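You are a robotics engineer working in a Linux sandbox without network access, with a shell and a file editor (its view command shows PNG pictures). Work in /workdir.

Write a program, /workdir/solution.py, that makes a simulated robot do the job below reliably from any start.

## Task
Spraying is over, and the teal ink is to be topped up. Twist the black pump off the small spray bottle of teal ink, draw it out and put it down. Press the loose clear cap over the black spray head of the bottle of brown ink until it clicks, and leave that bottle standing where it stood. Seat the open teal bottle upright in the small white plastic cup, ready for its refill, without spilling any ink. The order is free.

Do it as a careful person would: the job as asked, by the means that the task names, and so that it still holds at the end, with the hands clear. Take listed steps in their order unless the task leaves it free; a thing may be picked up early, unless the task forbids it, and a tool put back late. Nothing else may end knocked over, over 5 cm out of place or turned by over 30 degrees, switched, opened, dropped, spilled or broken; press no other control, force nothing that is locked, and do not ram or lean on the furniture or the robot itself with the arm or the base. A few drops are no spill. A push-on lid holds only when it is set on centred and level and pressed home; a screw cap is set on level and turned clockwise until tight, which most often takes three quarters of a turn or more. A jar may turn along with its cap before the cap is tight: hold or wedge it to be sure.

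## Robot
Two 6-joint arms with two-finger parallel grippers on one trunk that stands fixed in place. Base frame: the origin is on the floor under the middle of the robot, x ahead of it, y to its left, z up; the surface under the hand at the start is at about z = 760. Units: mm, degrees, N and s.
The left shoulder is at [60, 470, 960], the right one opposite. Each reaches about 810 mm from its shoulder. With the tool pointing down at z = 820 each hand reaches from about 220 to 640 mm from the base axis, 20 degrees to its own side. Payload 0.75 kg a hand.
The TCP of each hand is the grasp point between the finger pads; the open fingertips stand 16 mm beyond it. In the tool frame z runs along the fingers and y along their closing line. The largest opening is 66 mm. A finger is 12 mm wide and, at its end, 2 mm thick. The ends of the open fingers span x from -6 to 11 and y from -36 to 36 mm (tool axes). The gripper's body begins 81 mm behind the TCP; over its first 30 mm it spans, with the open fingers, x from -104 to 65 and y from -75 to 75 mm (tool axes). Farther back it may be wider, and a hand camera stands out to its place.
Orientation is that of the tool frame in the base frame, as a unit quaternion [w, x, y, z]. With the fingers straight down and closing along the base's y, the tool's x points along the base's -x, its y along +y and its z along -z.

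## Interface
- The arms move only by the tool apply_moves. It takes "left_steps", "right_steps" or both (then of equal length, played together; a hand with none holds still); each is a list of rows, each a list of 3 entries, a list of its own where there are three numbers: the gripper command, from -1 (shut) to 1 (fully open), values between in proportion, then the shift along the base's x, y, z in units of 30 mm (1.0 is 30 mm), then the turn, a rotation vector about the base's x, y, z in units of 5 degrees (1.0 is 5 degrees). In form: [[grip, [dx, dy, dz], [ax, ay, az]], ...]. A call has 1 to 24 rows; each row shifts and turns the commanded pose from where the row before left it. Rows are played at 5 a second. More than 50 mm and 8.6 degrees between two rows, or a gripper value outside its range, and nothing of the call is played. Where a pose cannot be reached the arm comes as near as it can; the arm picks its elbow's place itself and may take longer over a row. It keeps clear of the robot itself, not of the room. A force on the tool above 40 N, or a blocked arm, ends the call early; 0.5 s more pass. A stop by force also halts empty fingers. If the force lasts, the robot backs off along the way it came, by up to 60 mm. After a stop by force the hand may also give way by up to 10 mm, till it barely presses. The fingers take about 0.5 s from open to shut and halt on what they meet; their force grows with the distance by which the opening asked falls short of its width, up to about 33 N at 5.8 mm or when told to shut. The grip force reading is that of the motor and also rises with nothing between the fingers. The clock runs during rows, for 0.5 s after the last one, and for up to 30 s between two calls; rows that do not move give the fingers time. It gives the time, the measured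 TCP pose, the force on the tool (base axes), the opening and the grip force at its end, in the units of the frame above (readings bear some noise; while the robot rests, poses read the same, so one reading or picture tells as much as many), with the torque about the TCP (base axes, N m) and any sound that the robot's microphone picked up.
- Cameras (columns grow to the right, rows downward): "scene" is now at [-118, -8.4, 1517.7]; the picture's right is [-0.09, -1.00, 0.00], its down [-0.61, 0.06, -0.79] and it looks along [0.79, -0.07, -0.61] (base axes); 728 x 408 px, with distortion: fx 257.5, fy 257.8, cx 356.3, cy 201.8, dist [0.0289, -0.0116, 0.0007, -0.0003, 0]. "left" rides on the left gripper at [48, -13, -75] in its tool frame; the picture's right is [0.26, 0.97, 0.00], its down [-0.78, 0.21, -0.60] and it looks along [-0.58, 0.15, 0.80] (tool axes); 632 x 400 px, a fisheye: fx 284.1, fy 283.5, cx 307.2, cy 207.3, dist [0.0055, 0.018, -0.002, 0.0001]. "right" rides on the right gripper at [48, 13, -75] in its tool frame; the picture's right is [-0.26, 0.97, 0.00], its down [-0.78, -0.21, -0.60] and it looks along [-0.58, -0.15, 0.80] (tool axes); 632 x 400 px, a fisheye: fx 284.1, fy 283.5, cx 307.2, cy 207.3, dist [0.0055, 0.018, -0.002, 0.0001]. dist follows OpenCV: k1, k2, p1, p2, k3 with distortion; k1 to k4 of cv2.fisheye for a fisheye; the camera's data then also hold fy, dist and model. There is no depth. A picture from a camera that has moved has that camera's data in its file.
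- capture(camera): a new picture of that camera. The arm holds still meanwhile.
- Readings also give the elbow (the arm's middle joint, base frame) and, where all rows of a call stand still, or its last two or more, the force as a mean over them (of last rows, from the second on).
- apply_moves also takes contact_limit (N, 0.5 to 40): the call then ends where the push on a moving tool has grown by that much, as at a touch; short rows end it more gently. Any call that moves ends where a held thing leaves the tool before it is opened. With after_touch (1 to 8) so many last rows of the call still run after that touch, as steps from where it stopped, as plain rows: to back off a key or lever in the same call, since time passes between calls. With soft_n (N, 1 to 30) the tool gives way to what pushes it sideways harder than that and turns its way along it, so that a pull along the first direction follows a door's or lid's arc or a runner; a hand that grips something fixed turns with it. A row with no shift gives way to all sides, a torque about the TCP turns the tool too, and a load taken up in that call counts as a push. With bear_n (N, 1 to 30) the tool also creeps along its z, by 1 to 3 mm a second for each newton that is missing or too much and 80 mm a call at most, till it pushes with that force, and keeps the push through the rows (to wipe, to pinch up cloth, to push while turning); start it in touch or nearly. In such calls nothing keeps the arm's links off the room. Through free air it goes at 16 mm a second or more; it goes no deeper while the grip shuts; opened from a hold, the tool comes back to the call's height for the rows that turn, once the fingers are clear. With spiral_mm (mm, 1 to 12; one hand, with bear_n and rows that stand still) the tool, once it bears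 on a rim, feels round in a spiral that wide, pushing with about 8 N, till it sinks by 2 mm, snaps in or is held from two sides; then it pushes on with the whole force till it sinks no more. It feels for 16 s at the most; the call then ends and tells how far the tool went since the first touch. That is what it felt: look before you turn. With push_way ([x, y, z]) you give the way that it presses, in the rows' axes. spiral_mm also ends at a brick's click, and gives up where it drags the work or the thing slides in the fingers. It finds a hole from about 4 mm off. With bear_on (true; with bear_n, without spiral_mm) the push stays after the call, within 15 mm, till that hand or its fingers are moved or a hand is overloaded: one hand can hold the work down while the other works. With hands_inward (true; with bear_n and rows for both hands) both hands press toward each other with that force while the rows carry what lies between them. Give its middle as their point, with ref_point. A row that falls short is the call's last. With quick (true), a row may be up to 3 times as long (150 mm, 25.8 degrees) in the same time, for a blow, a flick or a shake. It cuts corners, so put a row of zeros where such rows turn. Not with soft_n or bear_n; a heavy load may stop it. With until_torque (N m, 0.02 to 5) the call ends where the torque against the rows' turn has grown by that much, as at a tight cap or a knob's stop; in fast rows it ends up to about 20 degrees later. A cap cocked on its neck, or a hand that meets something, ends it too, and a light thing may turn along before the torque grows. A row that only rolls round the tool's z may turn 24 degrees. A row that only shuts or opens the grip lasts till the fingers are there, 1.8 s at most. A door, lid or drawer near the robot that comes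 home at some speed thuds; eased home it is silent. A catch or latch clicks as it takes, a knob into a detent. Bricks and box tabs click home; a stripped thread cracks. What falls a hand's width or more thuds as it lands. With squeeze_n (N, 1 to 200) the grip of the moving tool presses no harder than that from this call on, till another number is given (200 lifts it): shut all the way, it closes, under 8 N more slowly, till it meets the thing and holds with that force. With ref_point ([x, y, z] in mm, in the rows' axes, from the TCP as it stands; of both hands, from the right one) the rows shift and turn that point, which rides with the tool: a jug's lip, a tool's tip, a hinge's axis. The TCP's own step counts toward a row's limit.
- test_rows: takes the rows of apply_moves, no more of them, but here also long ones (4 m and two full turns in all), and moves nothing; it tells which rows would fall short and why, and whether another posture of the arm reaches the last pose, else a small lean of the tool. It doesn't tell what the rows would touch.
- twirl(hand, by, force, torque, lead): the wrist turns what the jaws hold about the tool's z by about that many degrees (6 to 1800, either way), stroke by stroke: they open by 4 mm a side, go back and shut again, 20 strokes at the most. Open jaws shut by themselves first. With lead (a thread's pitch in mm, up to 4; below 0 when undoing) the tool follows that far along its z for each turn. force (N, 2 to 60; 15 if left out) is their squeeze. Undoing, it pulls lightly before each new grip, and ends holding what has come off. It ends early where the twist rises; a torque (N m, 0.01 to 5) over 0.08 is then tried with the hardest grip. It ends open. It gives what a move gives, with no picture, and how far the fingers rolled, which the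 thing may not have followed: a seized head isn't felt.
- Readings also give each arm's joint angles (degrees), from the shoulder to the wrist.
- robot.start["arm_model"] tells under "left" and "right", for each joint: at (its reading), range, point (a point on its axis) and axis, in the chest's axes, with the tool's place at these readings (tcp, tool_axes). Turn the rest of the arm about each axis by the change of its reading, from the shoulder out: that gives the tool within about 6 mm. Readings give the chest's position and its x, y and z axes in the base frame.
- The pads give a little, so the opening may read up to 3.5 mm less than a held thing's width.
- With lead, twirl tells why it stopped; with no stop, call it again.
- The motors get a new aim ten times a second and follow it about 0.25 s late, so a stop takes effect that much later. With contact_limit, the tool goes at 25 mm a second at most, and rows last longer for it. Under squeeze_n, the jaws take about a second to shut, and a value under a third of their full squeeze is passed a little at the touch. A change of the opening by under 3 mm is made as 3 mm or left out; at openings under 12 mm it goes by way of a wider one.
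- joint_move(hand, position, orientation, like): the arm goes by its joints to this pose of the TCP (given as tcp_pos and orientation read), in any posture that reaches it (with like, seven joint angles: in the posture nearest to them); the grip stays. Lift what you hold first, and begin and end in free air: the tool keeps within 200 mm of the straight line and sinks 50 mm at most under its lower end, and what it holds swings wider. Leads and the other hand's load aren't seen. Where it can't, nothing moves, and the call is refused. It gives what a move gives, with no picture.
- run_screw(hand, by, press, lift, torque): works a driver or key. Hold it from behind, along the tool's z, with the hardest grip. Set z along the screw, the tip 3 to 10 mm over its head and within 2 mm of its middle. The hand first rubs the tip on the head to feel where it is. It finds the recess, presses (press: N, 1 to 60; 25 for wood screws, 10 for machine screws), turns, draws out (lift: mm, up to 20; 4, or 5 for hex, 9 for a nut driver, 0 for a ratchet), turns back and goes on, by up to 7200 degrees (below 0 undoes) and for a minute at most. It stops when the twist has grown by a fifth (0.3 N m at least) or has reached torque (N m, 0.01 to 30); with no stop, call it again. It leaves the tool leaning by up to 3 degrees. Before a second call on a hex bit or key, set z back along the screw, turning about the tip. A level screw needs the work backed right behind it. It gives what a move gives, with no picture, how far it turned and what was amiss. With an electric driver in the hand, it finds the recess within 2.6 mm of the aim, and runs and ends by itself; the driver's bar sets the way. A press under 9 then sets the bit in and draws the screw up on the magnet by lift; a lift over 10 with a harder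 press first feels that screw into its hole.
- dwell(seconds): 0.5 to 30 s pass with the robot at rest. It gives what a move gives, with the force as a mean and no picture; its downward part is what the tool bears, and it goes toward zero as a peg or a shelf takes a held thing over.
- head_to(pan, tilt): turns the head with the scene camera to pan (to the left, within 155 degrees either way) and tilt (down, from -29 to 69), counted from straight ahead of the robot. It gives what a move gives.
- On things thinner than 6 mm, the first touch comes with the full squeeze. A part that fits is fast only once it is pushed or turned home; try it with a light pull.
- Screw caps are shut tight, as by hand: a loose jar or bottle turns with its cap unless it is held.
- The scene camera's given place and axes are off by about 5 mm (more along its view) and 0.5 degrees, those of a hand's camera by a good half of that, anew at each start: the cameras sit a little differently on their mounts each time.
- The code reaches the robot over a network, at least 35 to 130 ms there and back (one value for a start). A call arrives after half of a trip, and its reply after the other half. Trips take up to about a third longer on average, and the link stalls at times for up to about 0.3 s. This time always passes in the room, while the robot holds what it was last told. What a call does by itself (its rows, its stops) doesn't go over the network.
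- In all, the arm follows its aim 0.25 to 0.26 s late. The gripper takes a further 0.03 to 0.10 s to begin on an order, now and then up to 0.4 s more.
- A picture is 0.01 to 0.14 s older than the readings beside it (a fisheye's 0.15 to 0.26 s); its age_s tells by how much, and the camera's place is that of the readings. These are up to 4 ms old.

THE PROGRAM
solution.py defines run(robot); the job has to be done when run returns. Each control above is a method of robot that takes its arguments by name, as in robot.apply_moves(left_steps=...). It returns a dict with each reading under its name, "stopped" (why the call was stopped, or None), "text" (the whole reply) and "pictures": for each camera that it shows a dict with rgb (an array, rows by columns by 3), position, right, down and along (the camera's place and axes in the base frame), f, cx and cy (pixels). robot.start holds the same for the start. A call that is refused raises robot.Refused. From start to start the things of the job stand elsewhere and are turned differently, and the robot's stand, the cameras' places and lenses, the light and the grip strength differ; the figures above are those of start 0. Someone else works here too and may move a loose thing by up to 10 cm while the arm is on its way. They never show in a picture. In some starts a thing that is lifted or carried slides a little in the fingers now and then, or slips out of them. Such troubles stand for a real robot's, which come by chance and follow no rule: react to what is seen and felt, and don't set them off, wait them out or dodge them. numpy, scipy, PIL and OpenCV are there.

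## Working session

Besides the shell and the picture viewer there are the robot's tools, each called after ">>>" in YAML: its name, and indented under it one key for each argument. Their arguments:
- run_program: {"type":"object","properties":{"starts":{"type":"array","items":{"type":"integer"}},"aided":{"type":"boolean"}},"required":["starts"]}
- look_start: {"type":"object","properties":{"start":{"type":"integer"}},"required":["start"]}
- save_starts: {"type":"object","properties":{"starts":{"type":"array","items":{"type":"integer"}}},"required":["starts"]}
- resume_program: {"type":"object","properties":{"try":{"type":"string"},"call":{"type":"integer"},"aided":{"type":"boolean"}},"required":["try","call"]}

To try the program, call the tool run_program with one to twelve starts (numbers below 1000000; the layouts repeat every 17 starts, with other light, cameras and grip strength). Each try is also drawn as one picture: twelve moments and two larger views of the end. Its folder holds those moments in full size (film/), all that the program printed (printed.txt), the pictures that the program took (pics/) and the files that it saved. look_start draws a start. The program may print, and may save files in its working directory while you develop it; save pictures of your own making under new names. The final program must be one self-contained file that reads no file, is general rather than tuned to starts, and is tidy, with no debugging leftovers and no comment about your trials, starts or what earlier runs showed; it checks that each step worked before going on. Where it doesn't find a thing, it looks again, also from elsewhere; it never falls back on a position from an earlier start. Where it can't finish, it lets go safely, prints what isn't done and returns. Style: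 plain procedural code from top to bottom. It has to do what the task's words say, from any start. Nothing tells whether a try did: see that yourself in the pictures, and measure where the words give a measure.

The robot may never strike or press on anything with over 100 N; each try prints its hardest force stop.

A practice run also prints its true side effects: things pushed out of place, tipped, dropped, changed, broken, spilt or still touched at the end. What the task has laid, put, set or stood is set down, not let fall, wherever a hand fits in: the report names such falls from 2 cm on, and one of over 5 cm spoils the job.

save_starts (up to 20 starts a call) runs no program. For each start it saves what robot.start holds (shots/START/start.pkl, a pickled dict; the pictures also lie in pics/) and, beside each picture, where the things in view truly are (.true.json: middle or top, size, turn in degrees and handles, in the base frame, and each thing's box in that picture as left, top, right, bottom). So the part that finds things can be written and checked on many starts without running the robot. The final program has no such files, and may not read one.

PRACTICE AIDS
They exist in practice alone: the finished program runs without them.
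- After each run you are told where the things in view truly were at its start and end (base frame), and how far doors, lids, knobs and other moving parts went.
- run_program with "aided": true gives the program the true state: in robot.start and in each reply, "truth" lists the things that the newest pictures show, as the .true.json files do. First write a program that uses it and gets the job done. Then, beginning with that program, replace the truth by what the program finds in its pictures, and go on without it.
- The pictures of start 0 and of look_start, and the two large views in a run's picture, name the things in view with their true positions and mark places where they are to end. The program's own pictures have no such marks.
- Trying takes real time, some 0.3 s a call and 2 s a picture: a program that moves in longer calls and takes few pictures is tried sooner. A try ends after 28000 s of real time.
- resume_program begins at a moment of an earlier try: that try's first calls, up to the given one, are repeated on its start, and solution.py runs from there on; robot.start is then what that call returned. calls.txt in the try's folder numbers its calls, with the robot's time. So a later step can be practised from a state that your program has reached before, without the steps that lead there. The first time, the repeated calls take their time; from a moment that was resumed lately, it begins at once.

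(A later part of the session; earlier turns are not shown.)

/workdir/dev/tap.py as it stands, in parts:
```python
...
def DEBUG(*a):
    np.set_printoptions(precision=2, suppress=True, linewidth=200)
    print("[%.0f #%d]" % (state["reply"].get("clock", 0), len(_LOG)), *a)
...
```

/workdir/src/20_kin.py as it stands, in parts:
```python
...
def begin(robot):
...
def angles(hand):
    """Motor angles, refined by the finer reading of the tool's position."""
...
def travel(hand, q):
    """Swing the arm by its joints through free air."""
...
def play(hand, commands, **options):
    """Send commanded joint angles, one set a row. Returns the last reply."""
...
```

>>> run_program:
  starts: [0,3,5,6]
  aided: true

```text
start 0: the program ran to its end; ended at 239 s after 197 calls; force stops 0; side effects: none; picture: runs/005_start0/film.png
truly, at the start (base frame, mm): teal ink mister middle [420.0, -150.0, 797.0], turned -90.0 degrees; brown ink mister pump collar middle [420.0, 0.0, 806.0], turned -90.0 degrees; mixing cup top [433.0, 231.0, 764.0], turned 154.0 degrees; teal ink mister spray head middle [420.0, -150.0, 859.0], slid to -0.0 (shut 0.0, open 5.0); teal ink mister clear overcap middle [420.0, -150.0, 856.0], turned -90.0 degrees; teal ink mister pump collar middle [420.0, -150.0, 806.0], turned -90.0 degrees; brown ink mister spray head middle [420.0, 0.0, 859.0], slid to -0.0 (shut 0.0, open 5.0); brown ink mister clear overcap middle [330.0, 100.0, 775.0], turned -90.0 degrees; brown ink mister middle [420.0, 0.0, 797.0], turned -90.0 degrees; mixing cup middle [433.0, 231.0, 788.0], turned 154.0 degrees; felt wax dauber middle [550.0, -380.0, 793.0], turned -90.0 degrees
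truly, at the end (base frame, mm): teal ink mister middle [420.0, -150.0, 797.0], turned -90.0 degrees; brown ink mister pump collar middle [420.0, 0.0, 806.0], turned -90.0 degrees; mixing cup top [433.0, 231.0, 764.0], turned 154.0 degrees; teal ink mister spray head middle [420.0, -150.0, 859.0], slid to -0.0 (shut 0.0, open 5.0); teal ink mister clear overcap middle [420.0, -150.0, 856.0], turned -90.0 degrees; teal ink mister pump collar middle [420.0, -150.0, 806.0], turned -90.0 degrees; mixing cup middle [433.0, 231.0, 788.0], turned 154.0 degrees; felt wax dauber middle [550.0, -380.0, 793.0], turned -90.0 degrees; brown ink mister clear overcap middle [330.0, 100.0, 775.0], turned -90.0 degrees; paper violet middle [558.0, 442.0, 789.0], turned -90.0 degrees; brown ink mister spray head middle [420.0, 0.0, 859.0], slid to -0.0 (shut 0.0, open 5.0)
truly, parts that move: teal ink mister spray head slides from 0 (shut) to 5 (open) mm: -0 at the start, -0 to -0 on the way, -0 at the end; brown ink mister spray head slides from 0 (shut) to 5 (open) mm: -0 at the start, -0 to -0 on the way, -0 at the end
147]    settle right [-0.1 -0.5  2. ] 0.11 [-0.03 -0.26  0.03 -0.01  0.13  0.02]
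[178 #148]    settle right [-0.8  0.3  0.9] 0.25 [ 0.14  0.01 -0.21 -0.12  0.41  0.22]
[179 #149]    settle right [ 0.1 -1.2 -1.8] 0.29 [-0.06  0.03  0.32 -0.12 -0.27  0.22]
[180 #150]    settle right [ 0.1 -0.1  0.8] 0.45 [ 0.07 -0.28  0.31 -0.21 -0.37  0.32]
[182 #151]    settle right [ 0.  -0.1  0.2] 0.29 [ 0.07  0.03 -0.08 -0.21  0.13  0.32]
[189 #158]    settle right [1.  0.8 7.7] 0.81 [-0.05 -0.62 -0.23  0.08  0.04 -0.01]
[190 #159]    settle right [-0.  -0.6  4.1] 0.24 [-0.03 -0.46  0.09 -0.01  0.14 -0.01]
[192 #160]    settle right [0.6 0.7 3.1] 0.26 [ 0.03 -0.08 -0.41 -0.12  0.24  0.09]
[193 #161]    settle right [ 0.   0.2 -0.9] 0.22 [ 0.02  0.24 -0.28 -0.03  0.26  0.09]
[194 #162]    settle right [0.1 0.3 0.8] 0.09 [ 0.05  0.03 -0.2  -0.12  0.15  0.09]
[196 #163]    settle right [-0.   0.4 -0.1] 0.05 [ 0.03  0.07 -0.12 -0.02  0.05  0.09]
[199 #166]    settle right [-0.5  1.4  2.3] 0.45 [ 0.12 -0.24  0.06  0.01 -0.24  0.27]
[200 #167]    settle right [ 0.2 -1.3 -0.9] 0.34 [-0.12 -0.22  0.59  0.1  -0.43  0.17]
[201 #168]    settle right [0.5 0.8 2.6] 0.45 [ 0.01 -0.21 -0.05  0.01 -0.16  0.17]
[203 #169]    settle right [-0.6 -0.2 -0.1] 0.28 [ 0.   -0.22  0.45  0.11 -0.37  0.17]
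[204 #170]    settle right [ 0.7 -0.1 -2.1] 0.22 [-0.09  0.19  0.07  0.11 -0.25  0.07]
[205 #171]    settle right [0.  0.7 3.2] 0.5 [ 0.01 -0.36  0.14  0.11 -0.25  0.07]
[215 #179]    settle right [1.2 0.3 3.6] 0.41 [-0.1  -0.34  0.06  0.07 -0.12 -0.21]
[216 #180]    settle right [-1.2  0.4  2.1] 0.24 [ 0.12 -0.32  0.25 -0.03 -0.13 -0.01]
[218 #181]    settle right [1.1 0.7 2.3] 0.54 [-0.02 -0.23  0.15 -0.22 -0.43  0.09]
[219 #182]    settle right [-0.5  1.   1.7] 0.26 [ 0.15 -0.12 -0.06 -0.32 -0.04  0.39]
[220 #183]    settle right [ 0.1 -1.5 -2. ] 0.48 [-0.06 -0.09  0.57 -0.03 -0.42 -0.51]
[222 #184]    settle right [ 0.7 -0.4 -1.6] 0.12 [-0.05  0.14  0.04 -0.12 -0.13  0.09]
[226 #188]    settle right [-0.4  1.6  3.6] 0.36 [ 0.11 -0.24 -0.15 -0.12  0.05  0.28]
[228 #189]    settle right [ 0.5 -1.2  0.5] 0.17 [-0.06 -0.24  0.37 -0.13 -0.14  0.18]
[229 #190]    settle right [0.  0.2 1.2] 0.39 [ 0.05 -0.21  0.27 -0.23 -0.34 -0.02]
[230 #191]    settle right [0.4 0.4 1.2] 0.53 [ 0.05 -0.2   0.27 -0.33 -0.45 -0.02]
[232 #192]    settle right [0.1 1.  1.3] 0.35 [ 0.08 -0.03 -0.14 -0.22 -0.04 -0.02]
[233 #193]    settle right [0.4 0.3 0.2] 0.38 [-0.01 -0.02  0.07 -0.02 -0.25 -0.32]
cpu 12.322651265

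start 3: the program ran to its end; ended at 238 s after 196 calls; force stops 0; side effects: none; picture: runs/005_start3/film.png
truly, at the start (base frame, mm): teal ink mister middle [520.0, -150.0, 797.0], turned -90.0 degrees; brown ink mister pump collar middle [520.0, 0.0, 806.0], turned -90.0 degrees; mixing cup top [473.0, 182.0, 764.0], turned -40.0 degrees; teal ink mister spray head middle [520.0, -150.0, 859.0], slid to -0.0 (shut 0.0, open 5.0); teal ink mister clear overcap middle [520.0, -150.0, 856.0], turned -90.0 degrees; teal ink mister pump collar middle [520.0, -150.0, 806.0], turned -90.0 degrees; brown ink mister clear overcap middle [430.0, 100.0, 775.0], turned -90.0 degrees; brown ink mister spray head middle [520.0, 0.0, 859.0], slid to -0.0 (shut 0.0, open 5.0); mixing cup middle [473.0, 182.0, 788.0], turned -40.0 degrees; brown ink mister middle [520.0, 0.0, 797.0], turned -90.0 degrees; felt wax dauber middle [650.0, -380.0, 793.0], turned -90.0 degrees
truly, at the end (base frame, mm): teal ink mister middle [520.0, -150.0, 797.0], turned -90.0 degrees; brown ink mister pump collar middle [520.0, 0.0, 806.0], turned -90.0 degrees; mixing cup top [473.0, 182.0, 764.0], turned -40.0 degrees; teal ink mister spray head middle [520.0, -150.0, 859.0], slid to -0.0 (shut 0.0, open 5.0); teal ink mister clear overcap middle [520.0, -150.0, 856.0], turned -90.0 degrees; mixing cup middle [473.0, 182.0, 788.0], turned -40.0 degrees; teal ink mister pump collar middle [520.0, -150.0, 806.0], turned -90.0 degrees; brown ink mister clear overcap middle [430.0, 100.0, 775.0], turned -90.0 degrees
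truly, parts that move: teal ink mister spray head slides from 0 (shut) to 5 (open) mm: -0 at the start, -0 to -0 on the way, -0 at the end; brown ink mister spray head slides from 0 (shut) to 5 (open) mm: -0 at the start, -0 to -0 on the way, -0 at the end

[172 #144]    settle right [0.6 0.9 0.8] 0.2 [-0.    0.09 -0.31  0.12  0.08  0.04]
[173 #145]    settle right [-0.1 -0.3 -0.8] 0.13 [-0.06 -0.05  0.25  0.13 -0.24 -0.06]
[174 #146]    settle right [ 0.6 -0.   0.7] 0.43 [-0.11 -0.21  0.27  0.22 -0.44 -0.06]
[176 #147]    settle right [-0.8  1.2  0.4] 0.23 [ 0.11 -0.17  0.24  0.12 -0.24  0.14]
[177 #148]    settle right [-0.4 -0.5 -1.4] 0.29 [-0.1  -0.12  0.49  0.22 -0.42  0.04]
[186 #156]    settle right [-0.1  0.3  3.4] 0.32 [-0.02 -0.29 -0.03  0.22  0.04 -0.22]
[187 #157]    settle right [0.  0.5 4.1] 0.33 [-0.04 -0.26 -0.23  0.32  0.23 -0.32]
[189 #158]    settle right [0.9 0.4 1.3] 0.36 [-0.1  -0.02 -0.11  0.31 -0.17 -0.42]
[190 #159]    settle right [-0.3  1.5  2.1] 0.64 [ 0.09 -0.13 -0.01  0.1  -0.26  0.48]
[191 #160]    settle right [-1.5  0.4 -1.8] 0.19 [ 0.13 -0.13  0.59 -0.09 -0.47 -0.02]
[193 #161]    settle right [ 0.5 -1.4 -2. ] 0.11 [-0.12 -0.06  0.48  0.   -0.37 -0.02]
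[197 #165]    settle right [0.1 2.3 4.1] 0.71 [ 0.16 -0.23 -0.11 -0.12 -0.36  0.07]
[198 #166]    settle right [ 1.2 -0.8  2. ] 0.13 [-0.12 -0.1  -0.16 -0.02  0.17 -0.13]
[200 #167]    settle right [ 0.6 -0.   2.4] 0.23 [-0.09 -0.09 -0.27  0.27  0.26 -0.43]
[201 #168]    settle right [0.7 0.6 3.8] 0.45 [-0.04 -0.02 -0.69  0.18  0.66  0.27]
[202 #169]    settle right [1.4 0.8 2.5] 0.71 [-0.07 -0.07 -0.15  0.17 -0.32  0.27]
[204 #170]    settle right [-0.4 -0.1 -0.3] 0.5 [-0.06 -0.21  0.53  0.37 -0.53  0.07]
[212 #177]    settle right [1.4 1.  3. ] 0.93 [-0.07 -0.36  0.48  0.11 -1.03 -0.32]
[214 #178]    settle right [ 0.2 -0.9  0.3] 0.43 [-0.05 -0.35  0.71  0.02 -0.6  -0.42]
[215 #179]    settle right [-0.9 -0.3  1.1] 0.14 [ 0.11 -0.28  0.3  -0.29  0.    0.38]
[216 #180]    settle right [1.4 1.7 4.9] 0.88 [-0.01 -0.2  -0.33 -0.09 -0.12 -0.52]
[218 #181]    settle right [-0.9 -1.3 -2.4] 0.15 [ 0.06 -0.22  0.87 -0.28 -0.61  0.28]
[219 #182]    settle right [0.8 1.  2.3] 0.27 [ 0.04  0.01 -0.41 -0.28  0.19  0.18]
[223 #186]    settle right [-0.8  0.9  3.7] 0.51 [ 0.02 -0.49  0.41  0.42 -0.34 -0.4 ]
[224 #187]    settle right [0.1 0.3 3.5] 0.44 [ 0.02 -0.47  0.4  -0.08 -0.35  0.2 ]
[226 #188]    settle right [0.3 0.3 4.5] 0.17 [ 0.03 -0.38 -0.1  -0.18  0.34  0.2 ]
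[227 #189]    settle right [1.1 2.4 4. ] 0.36 [ 0.01  0.23 -1.19  0.12  0.75  0.2 ]
[229 #190]    settle right [2.4 0.1 4. ] 0.42 [-0.24 -0.19 -0.3   0.41  0.15 -0.3 ]
[230 #191]    settle right [-0.1  1.   2.1] 0.39 [ 0.03  0.14 -0.79  0.13  0.85 -0.4 ]
cpu 12.125087921

start 5: the program ran to its end; ended at 156 s after 136 calls; force stops 0; side effects: none; picture: runs/005_start5/film.png
truly, at the start (base frame, mm): teal ink mister middle [474.0, 262.0, 797.0], turned -45.0 degrees; brown ink mister pump collar middle [368.0, 368.0, 806.0], turned -45.0 degrees; mixing cup top [330.0, 431.0, 764.0], turned 85.0 degrees; brown ink mister spray head middle [368.0, 368.0, 859.0], slid to -0.0 (shut 0.0, open 5.0); teal ink mister spray head middle [474.0, 262.0, 859.0], slid to -0.0 (shut 0.0, open 5.0); teal ink mister clear overcap middle [474.0, 262.0, 856.0], turned -45.0 degrees; brown ink mister middle [368.0, 368.0, 797.0], turned -45.0 degrees; teal ink mister pump collar middle [474.0, 262.0, 806.0], turned -45.0 degrees; mixing cup middle [330.0, 431.0, 788.0], turned 85.0 degrees; brown ink mister clear overcap middle [233.0, 375.0, 775.0], turned -45.0 degrees
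truly, at the end (base frame, mm): teal ink mister middle [474.0, 262.0, 797.0], turned -45.0 degrees; brown ink mister pump collar middle [368.0, 368.0, 806.0], turned -45.0 degrees; mixing cup top [330.0, 431.0, 764.0], turned 85.0 degrees; brown ink mister spray head middle [368.0, 368.0, 859.0], slid to -0.0 (shut 0.0, open 5.0); mixing cup middle [330.0, 431.0, 788.0], turned 85.0 degrees; brown ink mister middle [368.0, 368.0, 797.0], turned -45.0 degrees; teal ink mister spray head middle [474.0, 262.0, 859.0], slid to -0.0 (shut 0.0, open 5.0); teal ink mister clear overcap middle [474.0, 262.0, 856.0], turned -45.0 degrees; brown ink mister clear overcap middle [233.0, 375.0, 775.0], turned -45.0 degrees; teal ink mister pump collar middle [474.0, 262.0, 806.0], turned -45.0 degrees; filigree diamond ornament middle [423.0, 639.0, 763.0], turned -45.0 degrees; keyhole ornament middle [412.0, 674.0, 763.0], turned -45.0 degrees; paint-stained paper sheet middle [427.0, 682.0, 762.0], its own corners [[249.0, 645.0, 761.0], [403.0, 502.0, 761.0], [595.0, 717.0, 778.0], [451.0, 862.0, 765.0]], 100% lying open; scroll ornament middle [465.0, 666.0, 763.0], turned -45.0 degrees; acanthus leaf ornament middle [395.0, 710.0, 764.0], turned -45.0 degrees; silicone craft mat middle [519.0, 647.0, 760.0], turned -45.0 degrees
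truly, parts that move: brown ink mister spray head slides from 0 (shut) to 5 (open) mm: -0 at the start, -0 to -0 on the way, -0 at the end; teal ink mister spray head slides from 0 (shut) to 5 (open) mm: -0 at the start, -0 to -0 on the way, -0 at the end; heat tool switch slides from 0 (shut) to 8 (open) mm: 0 at the start, 0 to 0 on the way, 0 at the end
 -0.02 -0.1 ]
[84 #77]    settle left [0.5 0.2 0.2] 0.15 [-0.03 -0.04  0.03 -0.03 -0.14 -0.  ]
[87 #80]    settle left [ 1.3 -1.2  1.1] 0.3 [ 0.01  0.07 -0.34  0.15  0.01 -0.12]
[88 #81]    settle left [0.9 0.8 0.5] 0.21 [-0.2  -0.02 -0.07  0.15 -0.01 -0.12]
[90 #82]    settle left [ 0.  -0.6  0.3] 0.15 [ 0.01  0.01 -0.07  0.15  0.02 -0.02]
[91 #83]    settle left [-0.4  0.3 -0.4] 0.22 [-0.07  0.03  0.02  0.16  0.11 -0.12]
[92 #84]    settle left [-0.1  0.  -0.1] 0.18 [-0.06  0.04 -0.06  0.16  0.12 -0.12]
[100 #91]    settle left [-0.5  0.1 -0.2] 0.39 [ 0.09 -0.01  0.05 -0.14  0.05 -0.2 ]
[103 #94]    settle left [-0.2 -0.8 -0.5] 0.1 [ 0.11  0.11 -0.02  0.05 -0.02  0.02]
[104 #95]    settle left [-0.3  0.1 -0.6] 0.23 [-0.09  0.02  0.11  0.16 -0.11  0.02]
[106 #96]    settle left [ 0.1 -0.  -0.5] 0.33 [-0.08  0.01  0.1   0.16 -0.21  0.12]
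[114 #103]    settle left [-1.8 -0.8 -0.3] 0.32 [ 0.07 -0.08  0.18  0.25  0.17 -0.1 ]
[115 #104]    settle left [-2.5  0.8 -5.3] 1.33 [-0.3   1.02  0.09  0.37  0.08 -0.  ]
[116 #105]    settle left [ 0.8 -0.7  0.4] 0.22 [ 0.19  0.11 -0.23 -0.14  0.17  0.1 ]
[118 #106]    settle left [-0.9 -0.1 -0.4] 0.46 [ 0.18  0.1  -0.03 -0.25  0.27  0.1 ]
[119 #107]    settle left [-1.7  0.1 -3.6] 1.01 [ 0.11  0.8  -0.07 -0.13  0.25 -0.  ]
[120 #108]    settle left [ 0.6 -0.2  0. ] 0.28 [-0.01  0.23 -0.28  0.06  0.29 -0.2 ]
[123 #111]    settle left [-0.1 -0.4 -1.2] 0.24 [ 0.12  0.3  -0.07 -0.05 -0.02  0.03]
[124 #112]    settle left [-0.5  0.4 -1.3] 0.18 [-0.09  0.18  0.12  0.05 -0.22  0.03]
[126 #113]    settle left [ 0.1 -0.3  0.1] 0.23 [ 0.13 -0.12  0.13 -0.14 -0.22  0.23]
[135 #120]    settle left [-0.9  0.9 -1.2] 0.26 [-0.14  0.21  0.14  0.07 -0.09 -0.2 ]
[137 #121]    settle left [-1.  -0.3 -1. ] 0.45 [ 0.05  0.22  0.07  0.26 -0.08 -0.5 ]
[138 #122]    settle left [-0.9  0.2 -1.1] 0.61 [-0.16  0.21  0.11  0.36 -0.1   0.1 ]
[139 #123]    settle left [-0.5  0.4 -0.8] 0.29 [ 0.06  0.14  0.08 -0.13 -0.08  0.4 ]
[141 #124]    settle left [-0.3  0.2 -0.4] 0.11 [ 0.07  0.04  0.07 -0.12 -0.09  0.1 ]
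[144 #127]    settle left [-1.1  0.9 -1.4] 0.61 [-0.06  0.44 -0.04 -0.03  0.17  0.17]
[145 #128]    settle left [-0.5  0.  -1.2] 0.44 [ 0.13  0.45 -0.12 -0.13  0.08  0.37]
[146 #129]    settle left [-1.4  0.9 -0.3] 0.29 [-0.08 -0.05  0.15  0.06  0.16 -0.23]
[148 #130]    settle left [-3.1  1.7 -4.4] 1.61 [-0.09  1.35 -0.13  0.16  0.37 -0.13]
[149 #131]    settle left [ 0.3  0.  -0.3] 0.17 [-0.19  0.14 -0.06  0.26 -0.04 -0.33]
cpu 9.911048242

start 6: the program ran to its end; ended at 162 s after 138 calls; force stops 0; side effects: none; picture: runs/005_start6/film.png
truly, at the start (base frame, mm): teal ink mister middle [686.0, 474.0, 797.0], turned -45.0 degrees; brown ink mister pump collar middle [580.0, 580.0, 806.0], turned -45.0 degrees; mixing cup top [387.0, 762.0, 764.0], turned -15.0 degrees; brown ink mister spray head middle [580.0, 580.0, 859.0], slid to -0.0 (shut 0.0, open 5.0); brown ink mister clear overcap middle [445.0, 587.0, 775.0], turned -45.0 degrees; brown ink mister middle [580.0, 580.0, 797.0], turned -45.0 degrees; teal ink mister spray head middle [686.0, 474.0, 859.0], slid to -0.0 (shut 0.0, open 5.0); teal ink mister clear overcap middle [686.0, 474.0, 856.0], turned -45.0 degrees; teal ink mister pump collar middle [686.0, 474.0, 806.0], turned -45.0 degrees; mixing cup middle [387.0, 762.0, 788.0], turned -15.0 degrees
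truly, at the end (base frame, mm): teal ink mister middle [686.0, 474.0, 797.0], turned -45.0 degrees; brown ink mister pump collar middle [580.0, 580.0, 806.0], turned -45.0 degrees; mixing cup top [387.0, 762.0, 764.0], turned -15.0 degrees; brown ink mister clear overcap middle [445.0, 587.0, 775.0], turned -45.0 degrees; mixing cup middle [387.0, 762.0, 788.0], turned -15.0 degrees; brown ink mister spray head middle [580.0, 580.0, 859.0], slid to -0.0 (shut 0.0, open 5.0); brown ink mister middle [580.0, 580.0, 797.0], turned -45.0 degrees
truly, parts that move: brown ink mister spray head slides from 0 (shut) to 5 (open) mm: -0 at the start, -0 to -0 on the way, -0 at the end; teal ink mister spray head slides from 0 (shut) to 5 (open) mm: -0 at the start, -0 to -0 on the way, -0 at the end
.05  0.18 -0.06  0.11]
[87 #78]    settle left [-0.1 -1.   0.6] 0.43 [ 0.02 -0.21  0.34  0.29 -0.35  0.11]
[89 #79]    settle left [1.1 0.4 0.3] 0.6 [-0.11 -0.09  0.25  0.28 -0.65  0.01]
[90 #80]    settle left [ 0.7 -1.1 -1.6] 0.45 [ 0.02  0.42 -0.53  0.29  0.36  0.11]
[94 #84]    settle left [ 1.3 -0.5  4.1] 0.35 [ 0.03 -0.14 -0.45  0.06  0.24 -0.02]
[96 #85]    settle left [-0.4  0.1  1.3] 0.08 [-0.02 -0.13 -0.04  0.04  0.24 -0.02]
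[97 #86]    settle left [ 2.  -0.2  3.4] 0.39 [-0.02  0.05 -0.65  0.14  0.24 -0.02]
[99 #87]    settle left [-0.3  0.2 -0.4] 0.21 [-0.03  0.08 -0.12  0.04  0.25 -0.02]
[106 #94]    settle left [ 0.7 -0.9  2.2] 0.29 [ 0.12 -0.19 -0.08 -0.01  0.    0.01]
[107 #95]    settle left [-0.9  0.3 -0.5] 0.08 [-0.08 -0.16  0.38  0.09 -0.2  -0.09]
[109 #96]    settle left [ 1.8 -1.2  0.1] 0.35 [ 0.1   0.1  -0.2   0.18 -0.2   0.01]
[110 #97]    settle left [ 0.3 -0.4 -0.3] 0.33 [-0.01 -0.03  0.11  0.18 -0.19  0.21]
[113 #100]    settle left [ 0.1  0.2 -1. ] 0.18 [-0.02 -0.06  0.31 -0.   -0.44 -0.05]
[114 #101]    settle left [-0.4 -0.2 -0.8] 0.1 [-0.03 -0.04  0.22  0.1  -0.14 -0.05]
[116 #102]    settle left [1.7 0.2 1.5] 0.55 [-0.02 -0.1  -0.11  0.1  -0.33 -0.05]
[117 #103]    settle left [-0.3 -0.1  0.2] 0.15 [-0.03 -0.19  0.3   0.1  -0.23 -0.05]
[126 #110]    settle left [ 0.8 -0.8  0.7] 0.24 [ 0.23 -0.13  0.05 -0.2  -0.05  0.21]
[127 #111]    settle left [-0.4 -0.8 -0.1] 0.32 [ 0.13 -0.03  0.06 -0.2   0.15  0.41]
[128 #112]    settle left [-1.3  0.7 -0.7] 0.39 [-0.13  0.17 -0.12 -0.13  0.27 -0.29]
[130 #113]    settle left [-0.   0.2 -0.1] 0.52 [-0.01  0.13 -0.19 -0.02  0.24 -0.49]
[133 #116]    settle left [-0.2  0.7  0.4] 0.33 [-0.12 -0.09  0.07  0.09 -0.17  0.09]
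[134 #117]    settle left [-1.8 -0.8 -1.6] 0.27 [-0.11 -0.11  0.56  0.09 -0.38  0.09]
[136 #118]    settle left [-0.8 -0.4 -0.9] 0.23 [-0.11  0.02  0.17  0.19 -0.08 -0.11]
[137 #119]    settle left [1.1 1.2 1.1] 0.3 [-0.1   0.   -0.26  0.2   0.01 -0.21]
[138 #120]    settle left [-0.3 -0.  -0.1] 0.17 [-0.1  -0.01  0.03  0.2   0.   -0.21]
[148 #127]    settle left [-1.2 -0.1 -0.6] 0.2 [-0.12 -0.06  0.23  0.19 -0.06 -0.29]
[149 #128]    settle left [-1.  -1.3 -1.1] 0.3 [ 0.09  0.03  0.22  0.1  -0.06 -0.19]
[150 #129]    settle left [ 0.   0.6 -0.1] 0.21 [-0.12 -0.06  0.13  0.1  -0.26 -0.19]
[154 #132]    settle left [-0.4 -1.1 -1. ] 0.17 [ 0.1   0.1   0.08  0.09 -0.03  0.06]
[155 #133]    settle left [-0.3  0.1 -0.2] 0.17 [-0.02 -0.    0.06 -0.02 -0.04  0.16]
cpu 9.57080558
```

```bash
cd /workdir; grep -h -A4 calibration runs/005_*/printed.txt | cut -c1-260; cat > dev/e5.py <<'EOF'
def run(robot):
    begin(robot)
    h='left'
    for q0 in ([45,28,76,0,48,0],[20,8,112,0,60,0]):
        q0=np.array(q0,float); travel(h,q0-[2,3,2,2,2,2]); c=q0.copy(); play(h,[c]*3)
        DEBUG('base',q0)
        st=np.array([.06,.3,.12,.1,.1,.1])
        for d in [1]*4+[-1]*16+[0]*3+[1]*16+[0]*3:
            c=c+d*st; o=play(h,[c]); DEBUG(d,'cmd',c-q0,'q',angles(h)-q0,'e',angles(h)-c,o[h+'_contact_force'])
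EOF
cat src/10_head.py src/20_kin.py src/30_cam.py dev/e5.py dev/tap.py > solution.py
```

```text
[68 #71] calibration {'left': 3164, 'right': 3299, 'scene': 339} [[ 0.21  0.05 -0.35 -0.74  2.22 -2.89]
 [ 1.13  0.31 -0.05 -2.38  0.12 -0.93]
 [-0.38 -0.43  2.48 -0.04 -0.03  0.02]
 [-1.38 -2.16  3.49  0.16 -0.03  0.19]
 [ 1.09 -2.39 -0.87  0.69 -0.07 -0.  ]] median 0.1658067923312226 tips [ 0.2  0.  -0.2 -0.1 -0.3 -0.2  0.1  0. ] [[[218.1, 126.6], [401.0, 170.4]], [[216.0, 175.1], [399.7, 130.3]]]
--
[68 #71] calibration {'left': 3018, 'right': 2843, 'scene': 377} [[-0.28  0.13 -0.2  -0.97  0.67 -2.84]
 [-1.41 -0.14 -0.4   5.48 -0.81  0.18]
 [-2.07 -1.85 -4.92 -0.22  0.38  0.16]
 [-0.77  0.16 -0.51 -0.02  0.19  0.31]
 [-1.84 -2.8   3.09  0.67 -0.42 -0.32]] median 0.13922196996562916 tips [-0.4  0.   0.4 -0.1  0.  -0.1 -0.1  0.2] [[[227.4, 135.0], [396.7, 175.5]], [[216.0, 169.6], [391.7, 126.0]]]
--
[68 #71] calibration {'left': 934, 'right': 611, 'scene': 173} [[-0.27  0.19 -0.33  2.44 -0.4  -2.05]
 [ 0.18 -0.1  -0.1  -2.21  1.72  2.82]
 [ 1.07  0.04  3.65 -0.16 -0.1  -0.01]
 [ 1.71  0.09 -3.52 -0.03 -0.02  0.22]
 [-0.44 -1.36 -0.42  0.33 -0.19  0.46]] median 0.13832809454165695 tips [ 0.1 -0.  -0.1 -0.  -0.2 -0.1  0.2  0.1] [[[215.0, 123.9], [399.9, 168.2]], [[214.8, 170.9], [385.6, 128.4]]]
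--
[70 #71] calibration {'left': 1595, 'right': 116, 'scene': 147} [[ 0.03  0.36 -0.58  0.31  0.6   2.05]
 [ 0.3   0.24 -0.01 -0.4  -2.51  2.09]
 [ 0.89  2.32  0.81 -0.22  0.15  0.01]
 [-2.17 -1.85  1.69  0.1  -0.15  0.36]
 [ 0.02 -0.37 -0.   -0.07  0.03  0.01]] median 0.1573750677269184 tips [-0.1  0.   0.1  0.  -0.  -0.3 -0.   0.3] [[[216.0, 120.0], [395.0, 163.0]], [[220.5, 177.7], [400.0, 133.2]]]
```

>>> run_program:
  starts: [2]

```text
start 2: the program ran to its end; ended at 71 s after 88 calls; force stops 0; side effects: none; picture: runs/006_start2/film.png
truly, at the start (base frame, mm): teal ink mister middle [420.0, -150.0, 797.0], turned -90.0 degrees; brown ink mister pump collar middle [420.0, 0.0, 806.0], turned -90.0 degrees; mixing cup top [418.0, 222.0, 764.0], turned 7.0 degrees; teal ink mister spray head middle [420.0, -150.0, 859.0], slid to -0.0 (shut 0.0, open 5.0); teal ink mister clear overcap middle [420.0, -150.0, 856.0], turned -90.0 degrees; brown ink mister spray head middle [420.0, 0.0, 859.0], slid to -0.0 (shut 0.0, open 5.0); teal ink mister pump collar middle [420.0, -150.0, 806.0], turned -90.0 degrees; brown ink mister clear overcap middle [330.0, 100.0, 775.0], turned -90.0 degrees; brown ink mister middle [420.0, 0.0, 797.0], turned -90.0 degrees; mixing cup middle [418.0, 222.0, 788.0], turned 7.0 degrees; filigree diamond ornament middle [651.0, 153.0, 763.0], turned -90.0 degrees; felt wax dauber middle [550.0, -380.0, 793.0], turned -90.0 degrees; keyhole ornament middle [668.0, 185.0, 763.0], turned -90.0 degrees
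truly, at the end (base frame, mm): teal ink mister middle [420.0, -150.0, 797.0], turned -90.0 degrees; brown ink mister pump collar middle [420.0, 0.0, 806.0], turned -90.0 degrees; mixing cup top [418.0, 222.0, 764.0], turned 7.0 degrees; mixing cup middle [418.0, 222.0, 788.0], turned 7.0 degrees; paper violet middle [558.0, 442.0, 789.0], turned -90.0 degrees; teal ink mister spray head middle [420.0, -150.0, 859.0], slid to -0.0 (shut 0.0, open 5.0); teal ink mister clear overcap middle [420.0, -150.0, 856.0], turned -90.0 degrees; teal ink mister pump collar middle [420.0, -150.0, 806.0], turned -90.0 degrees; paper violet middle [556.0, 498.0, 789.0], turned -90.0 degrees; brown ink mister spray head middle [420.0, 0.0, 859.0], slid to -0.0 (shut 0.0, open 5.0); paper violet middle [593.0, 472.0, 789.0], turned -90.0 degrees; trinket dish middle [593.0, 472.0, 782.0], turned -90.0 degrees; pressed sisal pad middle [593.0, 472.0, 774.0], turned -90.0 degrees; brown ink mister clear overcap middle [330.0, 100.0, 775.0], turned -90.0 degrees; paper violet middle [604.0, 516.0, 789.0], turned -90.0 degrees; brown ink mister middle [420.0, 0.0, 797.0], turned -90.0 degrees
truly, parts that move: teal ink mister spray head slides from 0 (shut) to 5 (open) mm: -0 at the start, -0 to -0 on the way, -0 at the end; brown ink mister spray head slides from 0 (shut) to 5 (open) mm: -0 at the start, -0 to -0 on the way, -0 at the end
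.1 ] [8.3, -2.6, -1.2]
[58 #73] 1 cmd [-0.54 -2.7  -1.08 -0.9  -0.9  -0.9 ] q [-0.5  -1.58 -0.82 -1.   -1.22 -1.  ] e [ 0.04  1.12  0.26 -0.1  -0.32 -0.1 ] [7.3, -2.9, 0.1]
[59 #74] 1 cmd [-0.48 -2.4  -0.96 -0.8  -0.8  -0.8 ] q [-0.5  -1.6  -0.79 -0.9  -1.09 -1.  ] e [-0.02  0.8   0.17 -0.1  -0.29 -0.2 ] [3.5, -1.1, -0.2]
[60 #75] 1 cmd [-0.42 -2.1  -0.84 -0.7  -0.7  -0.7 ] q [-0.52 -1.59 -0.78 -0.51 -0.89 -0.9 ] e [-0.1   0.51  0.06  0.19 -0.19 -0.2 ] [2.5, -0.7, 1.5]
[61 #76] 1 cmd [-0.36 -1.8  -0.72 -0.6  -0.6  -0.6 ] q [-0.41 -1.58 -0.75 -0.7  -0.88 -0.8 ] e [-0.05  0.22 -0.03 -0.1  -0.28 -0.2 ] [3.5, 0.3, 4.9]
[62 #77] 1 cmd [-0.3 -1.5 -0.6 -0.5 -0.5 -0.5] q [-0.4  -1.58 -0.58 -0.5  -0.8  -0.8 ] e [-0.1  -0.08  0.02 -0.   -0.3  -0.3 ] [2.2, -0.6, 5.4]
[62 #78] 1 cmd [-0.24 -1.2  -0.48 -0.4  -0.4  -0.4 ] q [-0.34 -1.21 -0.47 -0.52 -0.68 -0.7 ] e [-0.1  -0.01  0.01 -0.12 -0.28 -0.3 ] [0.2, 0.4, 4.9]
[63 #79] 1 cmd [-0.18 -0.9  -0.36 -0.3  -0.3  -0.3 ] q [-0.28 -0.79 -0.49 -0.39 -0.5  -0.5 ] e [-0.1   0.11 -0.13 -0.09 -0.2  -0.2 ] [-1.0, 1.7, 3.3]
[64 #80] 1 cmd [-0.12 -0.6  -0.24 -0.2  -0.2  -0.2 ] q [-0.26 -0.71 -0.2  -0.18 -0.4  -0.5 ] e [-0.14 -0.11  0.04  0.02 -0.2  -0.3 ] [3.5, -1.6, 6.9]
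[65 #81] 1 cmd [-0.06 -0.3  -0.12 -0.1  -0.1  -0.1 ] q [-0.2  -0.16 -0.19 -0.2  -0.41 -0.3 ] e [-0.14  0.14 -0.07 -0.1  -0.31 -0.2 ] [1.5, -0.4, 3.9]
[66 #82] 1 cmd [ 0.  0.  0. -0.  0. -0.] q [-0.2  -0.08 -0.03 -0.   -0.33 -0.3 ] e [-0.2  -0.08 -0.03 -0.   -0.33 -0.3 ] [2.3, -0.7, 5.0]
[66 #83] 1 cmd [0.06 0.3  0.12 0.1  0.1  0.1 ] q [-0.12  0.48  0.11  0.09  0.11 -0.3 ] e [-0.18  0.18 -0.01 -0.01  0.01 -0.4 ] [-3.3, 2.2, 3.0]
[67 #84] 1 cmd [0.12 0.6  0.24 0.2  0.2  0.2 ] q [-0.01  0.59  0.3   0.09  0.1   0.2 ] e [-0.13 -0.01  0.06 -0.11 -0.1   0.  ] [1.5, 0.4, 6.8]
[68 #85] 1 cmd [0.18 0.9  0.36 0.3  0.3  0.3 ] q [0.   0.97 0.34 0.2  0.14 0.3 ] e [-0.18  0.07 -0.02 -0.1  -0.16  0.  ] [1.7, 0.0, 5.2]
[69 #86] 1 cmd [0.24 1.2  0.48 0.4  0.4  0.4 ] q [-0.02  1.07  0.61  0.39  0.12  0.3 ] e [-0.26 -0.13  0.13 -0.01 -0.28 -0.1 ] [3.4, -0.7, 5.8]
[70 #87] 0 cmd [0.24 1.2  0.48 0.4  0.4  0.4 ] q [0.   1.13 0.63 0.4  0.11 0.3 ] e [-0.24 -0.07  0.15  0.   -0.29 -0.1 ] [0.2, 1.1, 5.1]
[70 #88] 0 cmd [0.24 1.2  0.48 0.4  0.4  0.4 ] q [0.01 1.11 0.69 0.4  0.09 0.3 ] e [-0.23 -0.09  0.21  0.   -0.31 -0.1 ] [-0.9, 0.9, 4.6]
[71 #89] 0 cmd [0.24 1.2  0.48 0.4  0.4  0.4 ] q [0.   1.13 0.68 0.4  0.17 0.3 ] e [-0.24 -0.07  0.2   0.   -0.23 -0.1 ] [0.0, 1.0, 4.6]
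cpu 0.611341867
```

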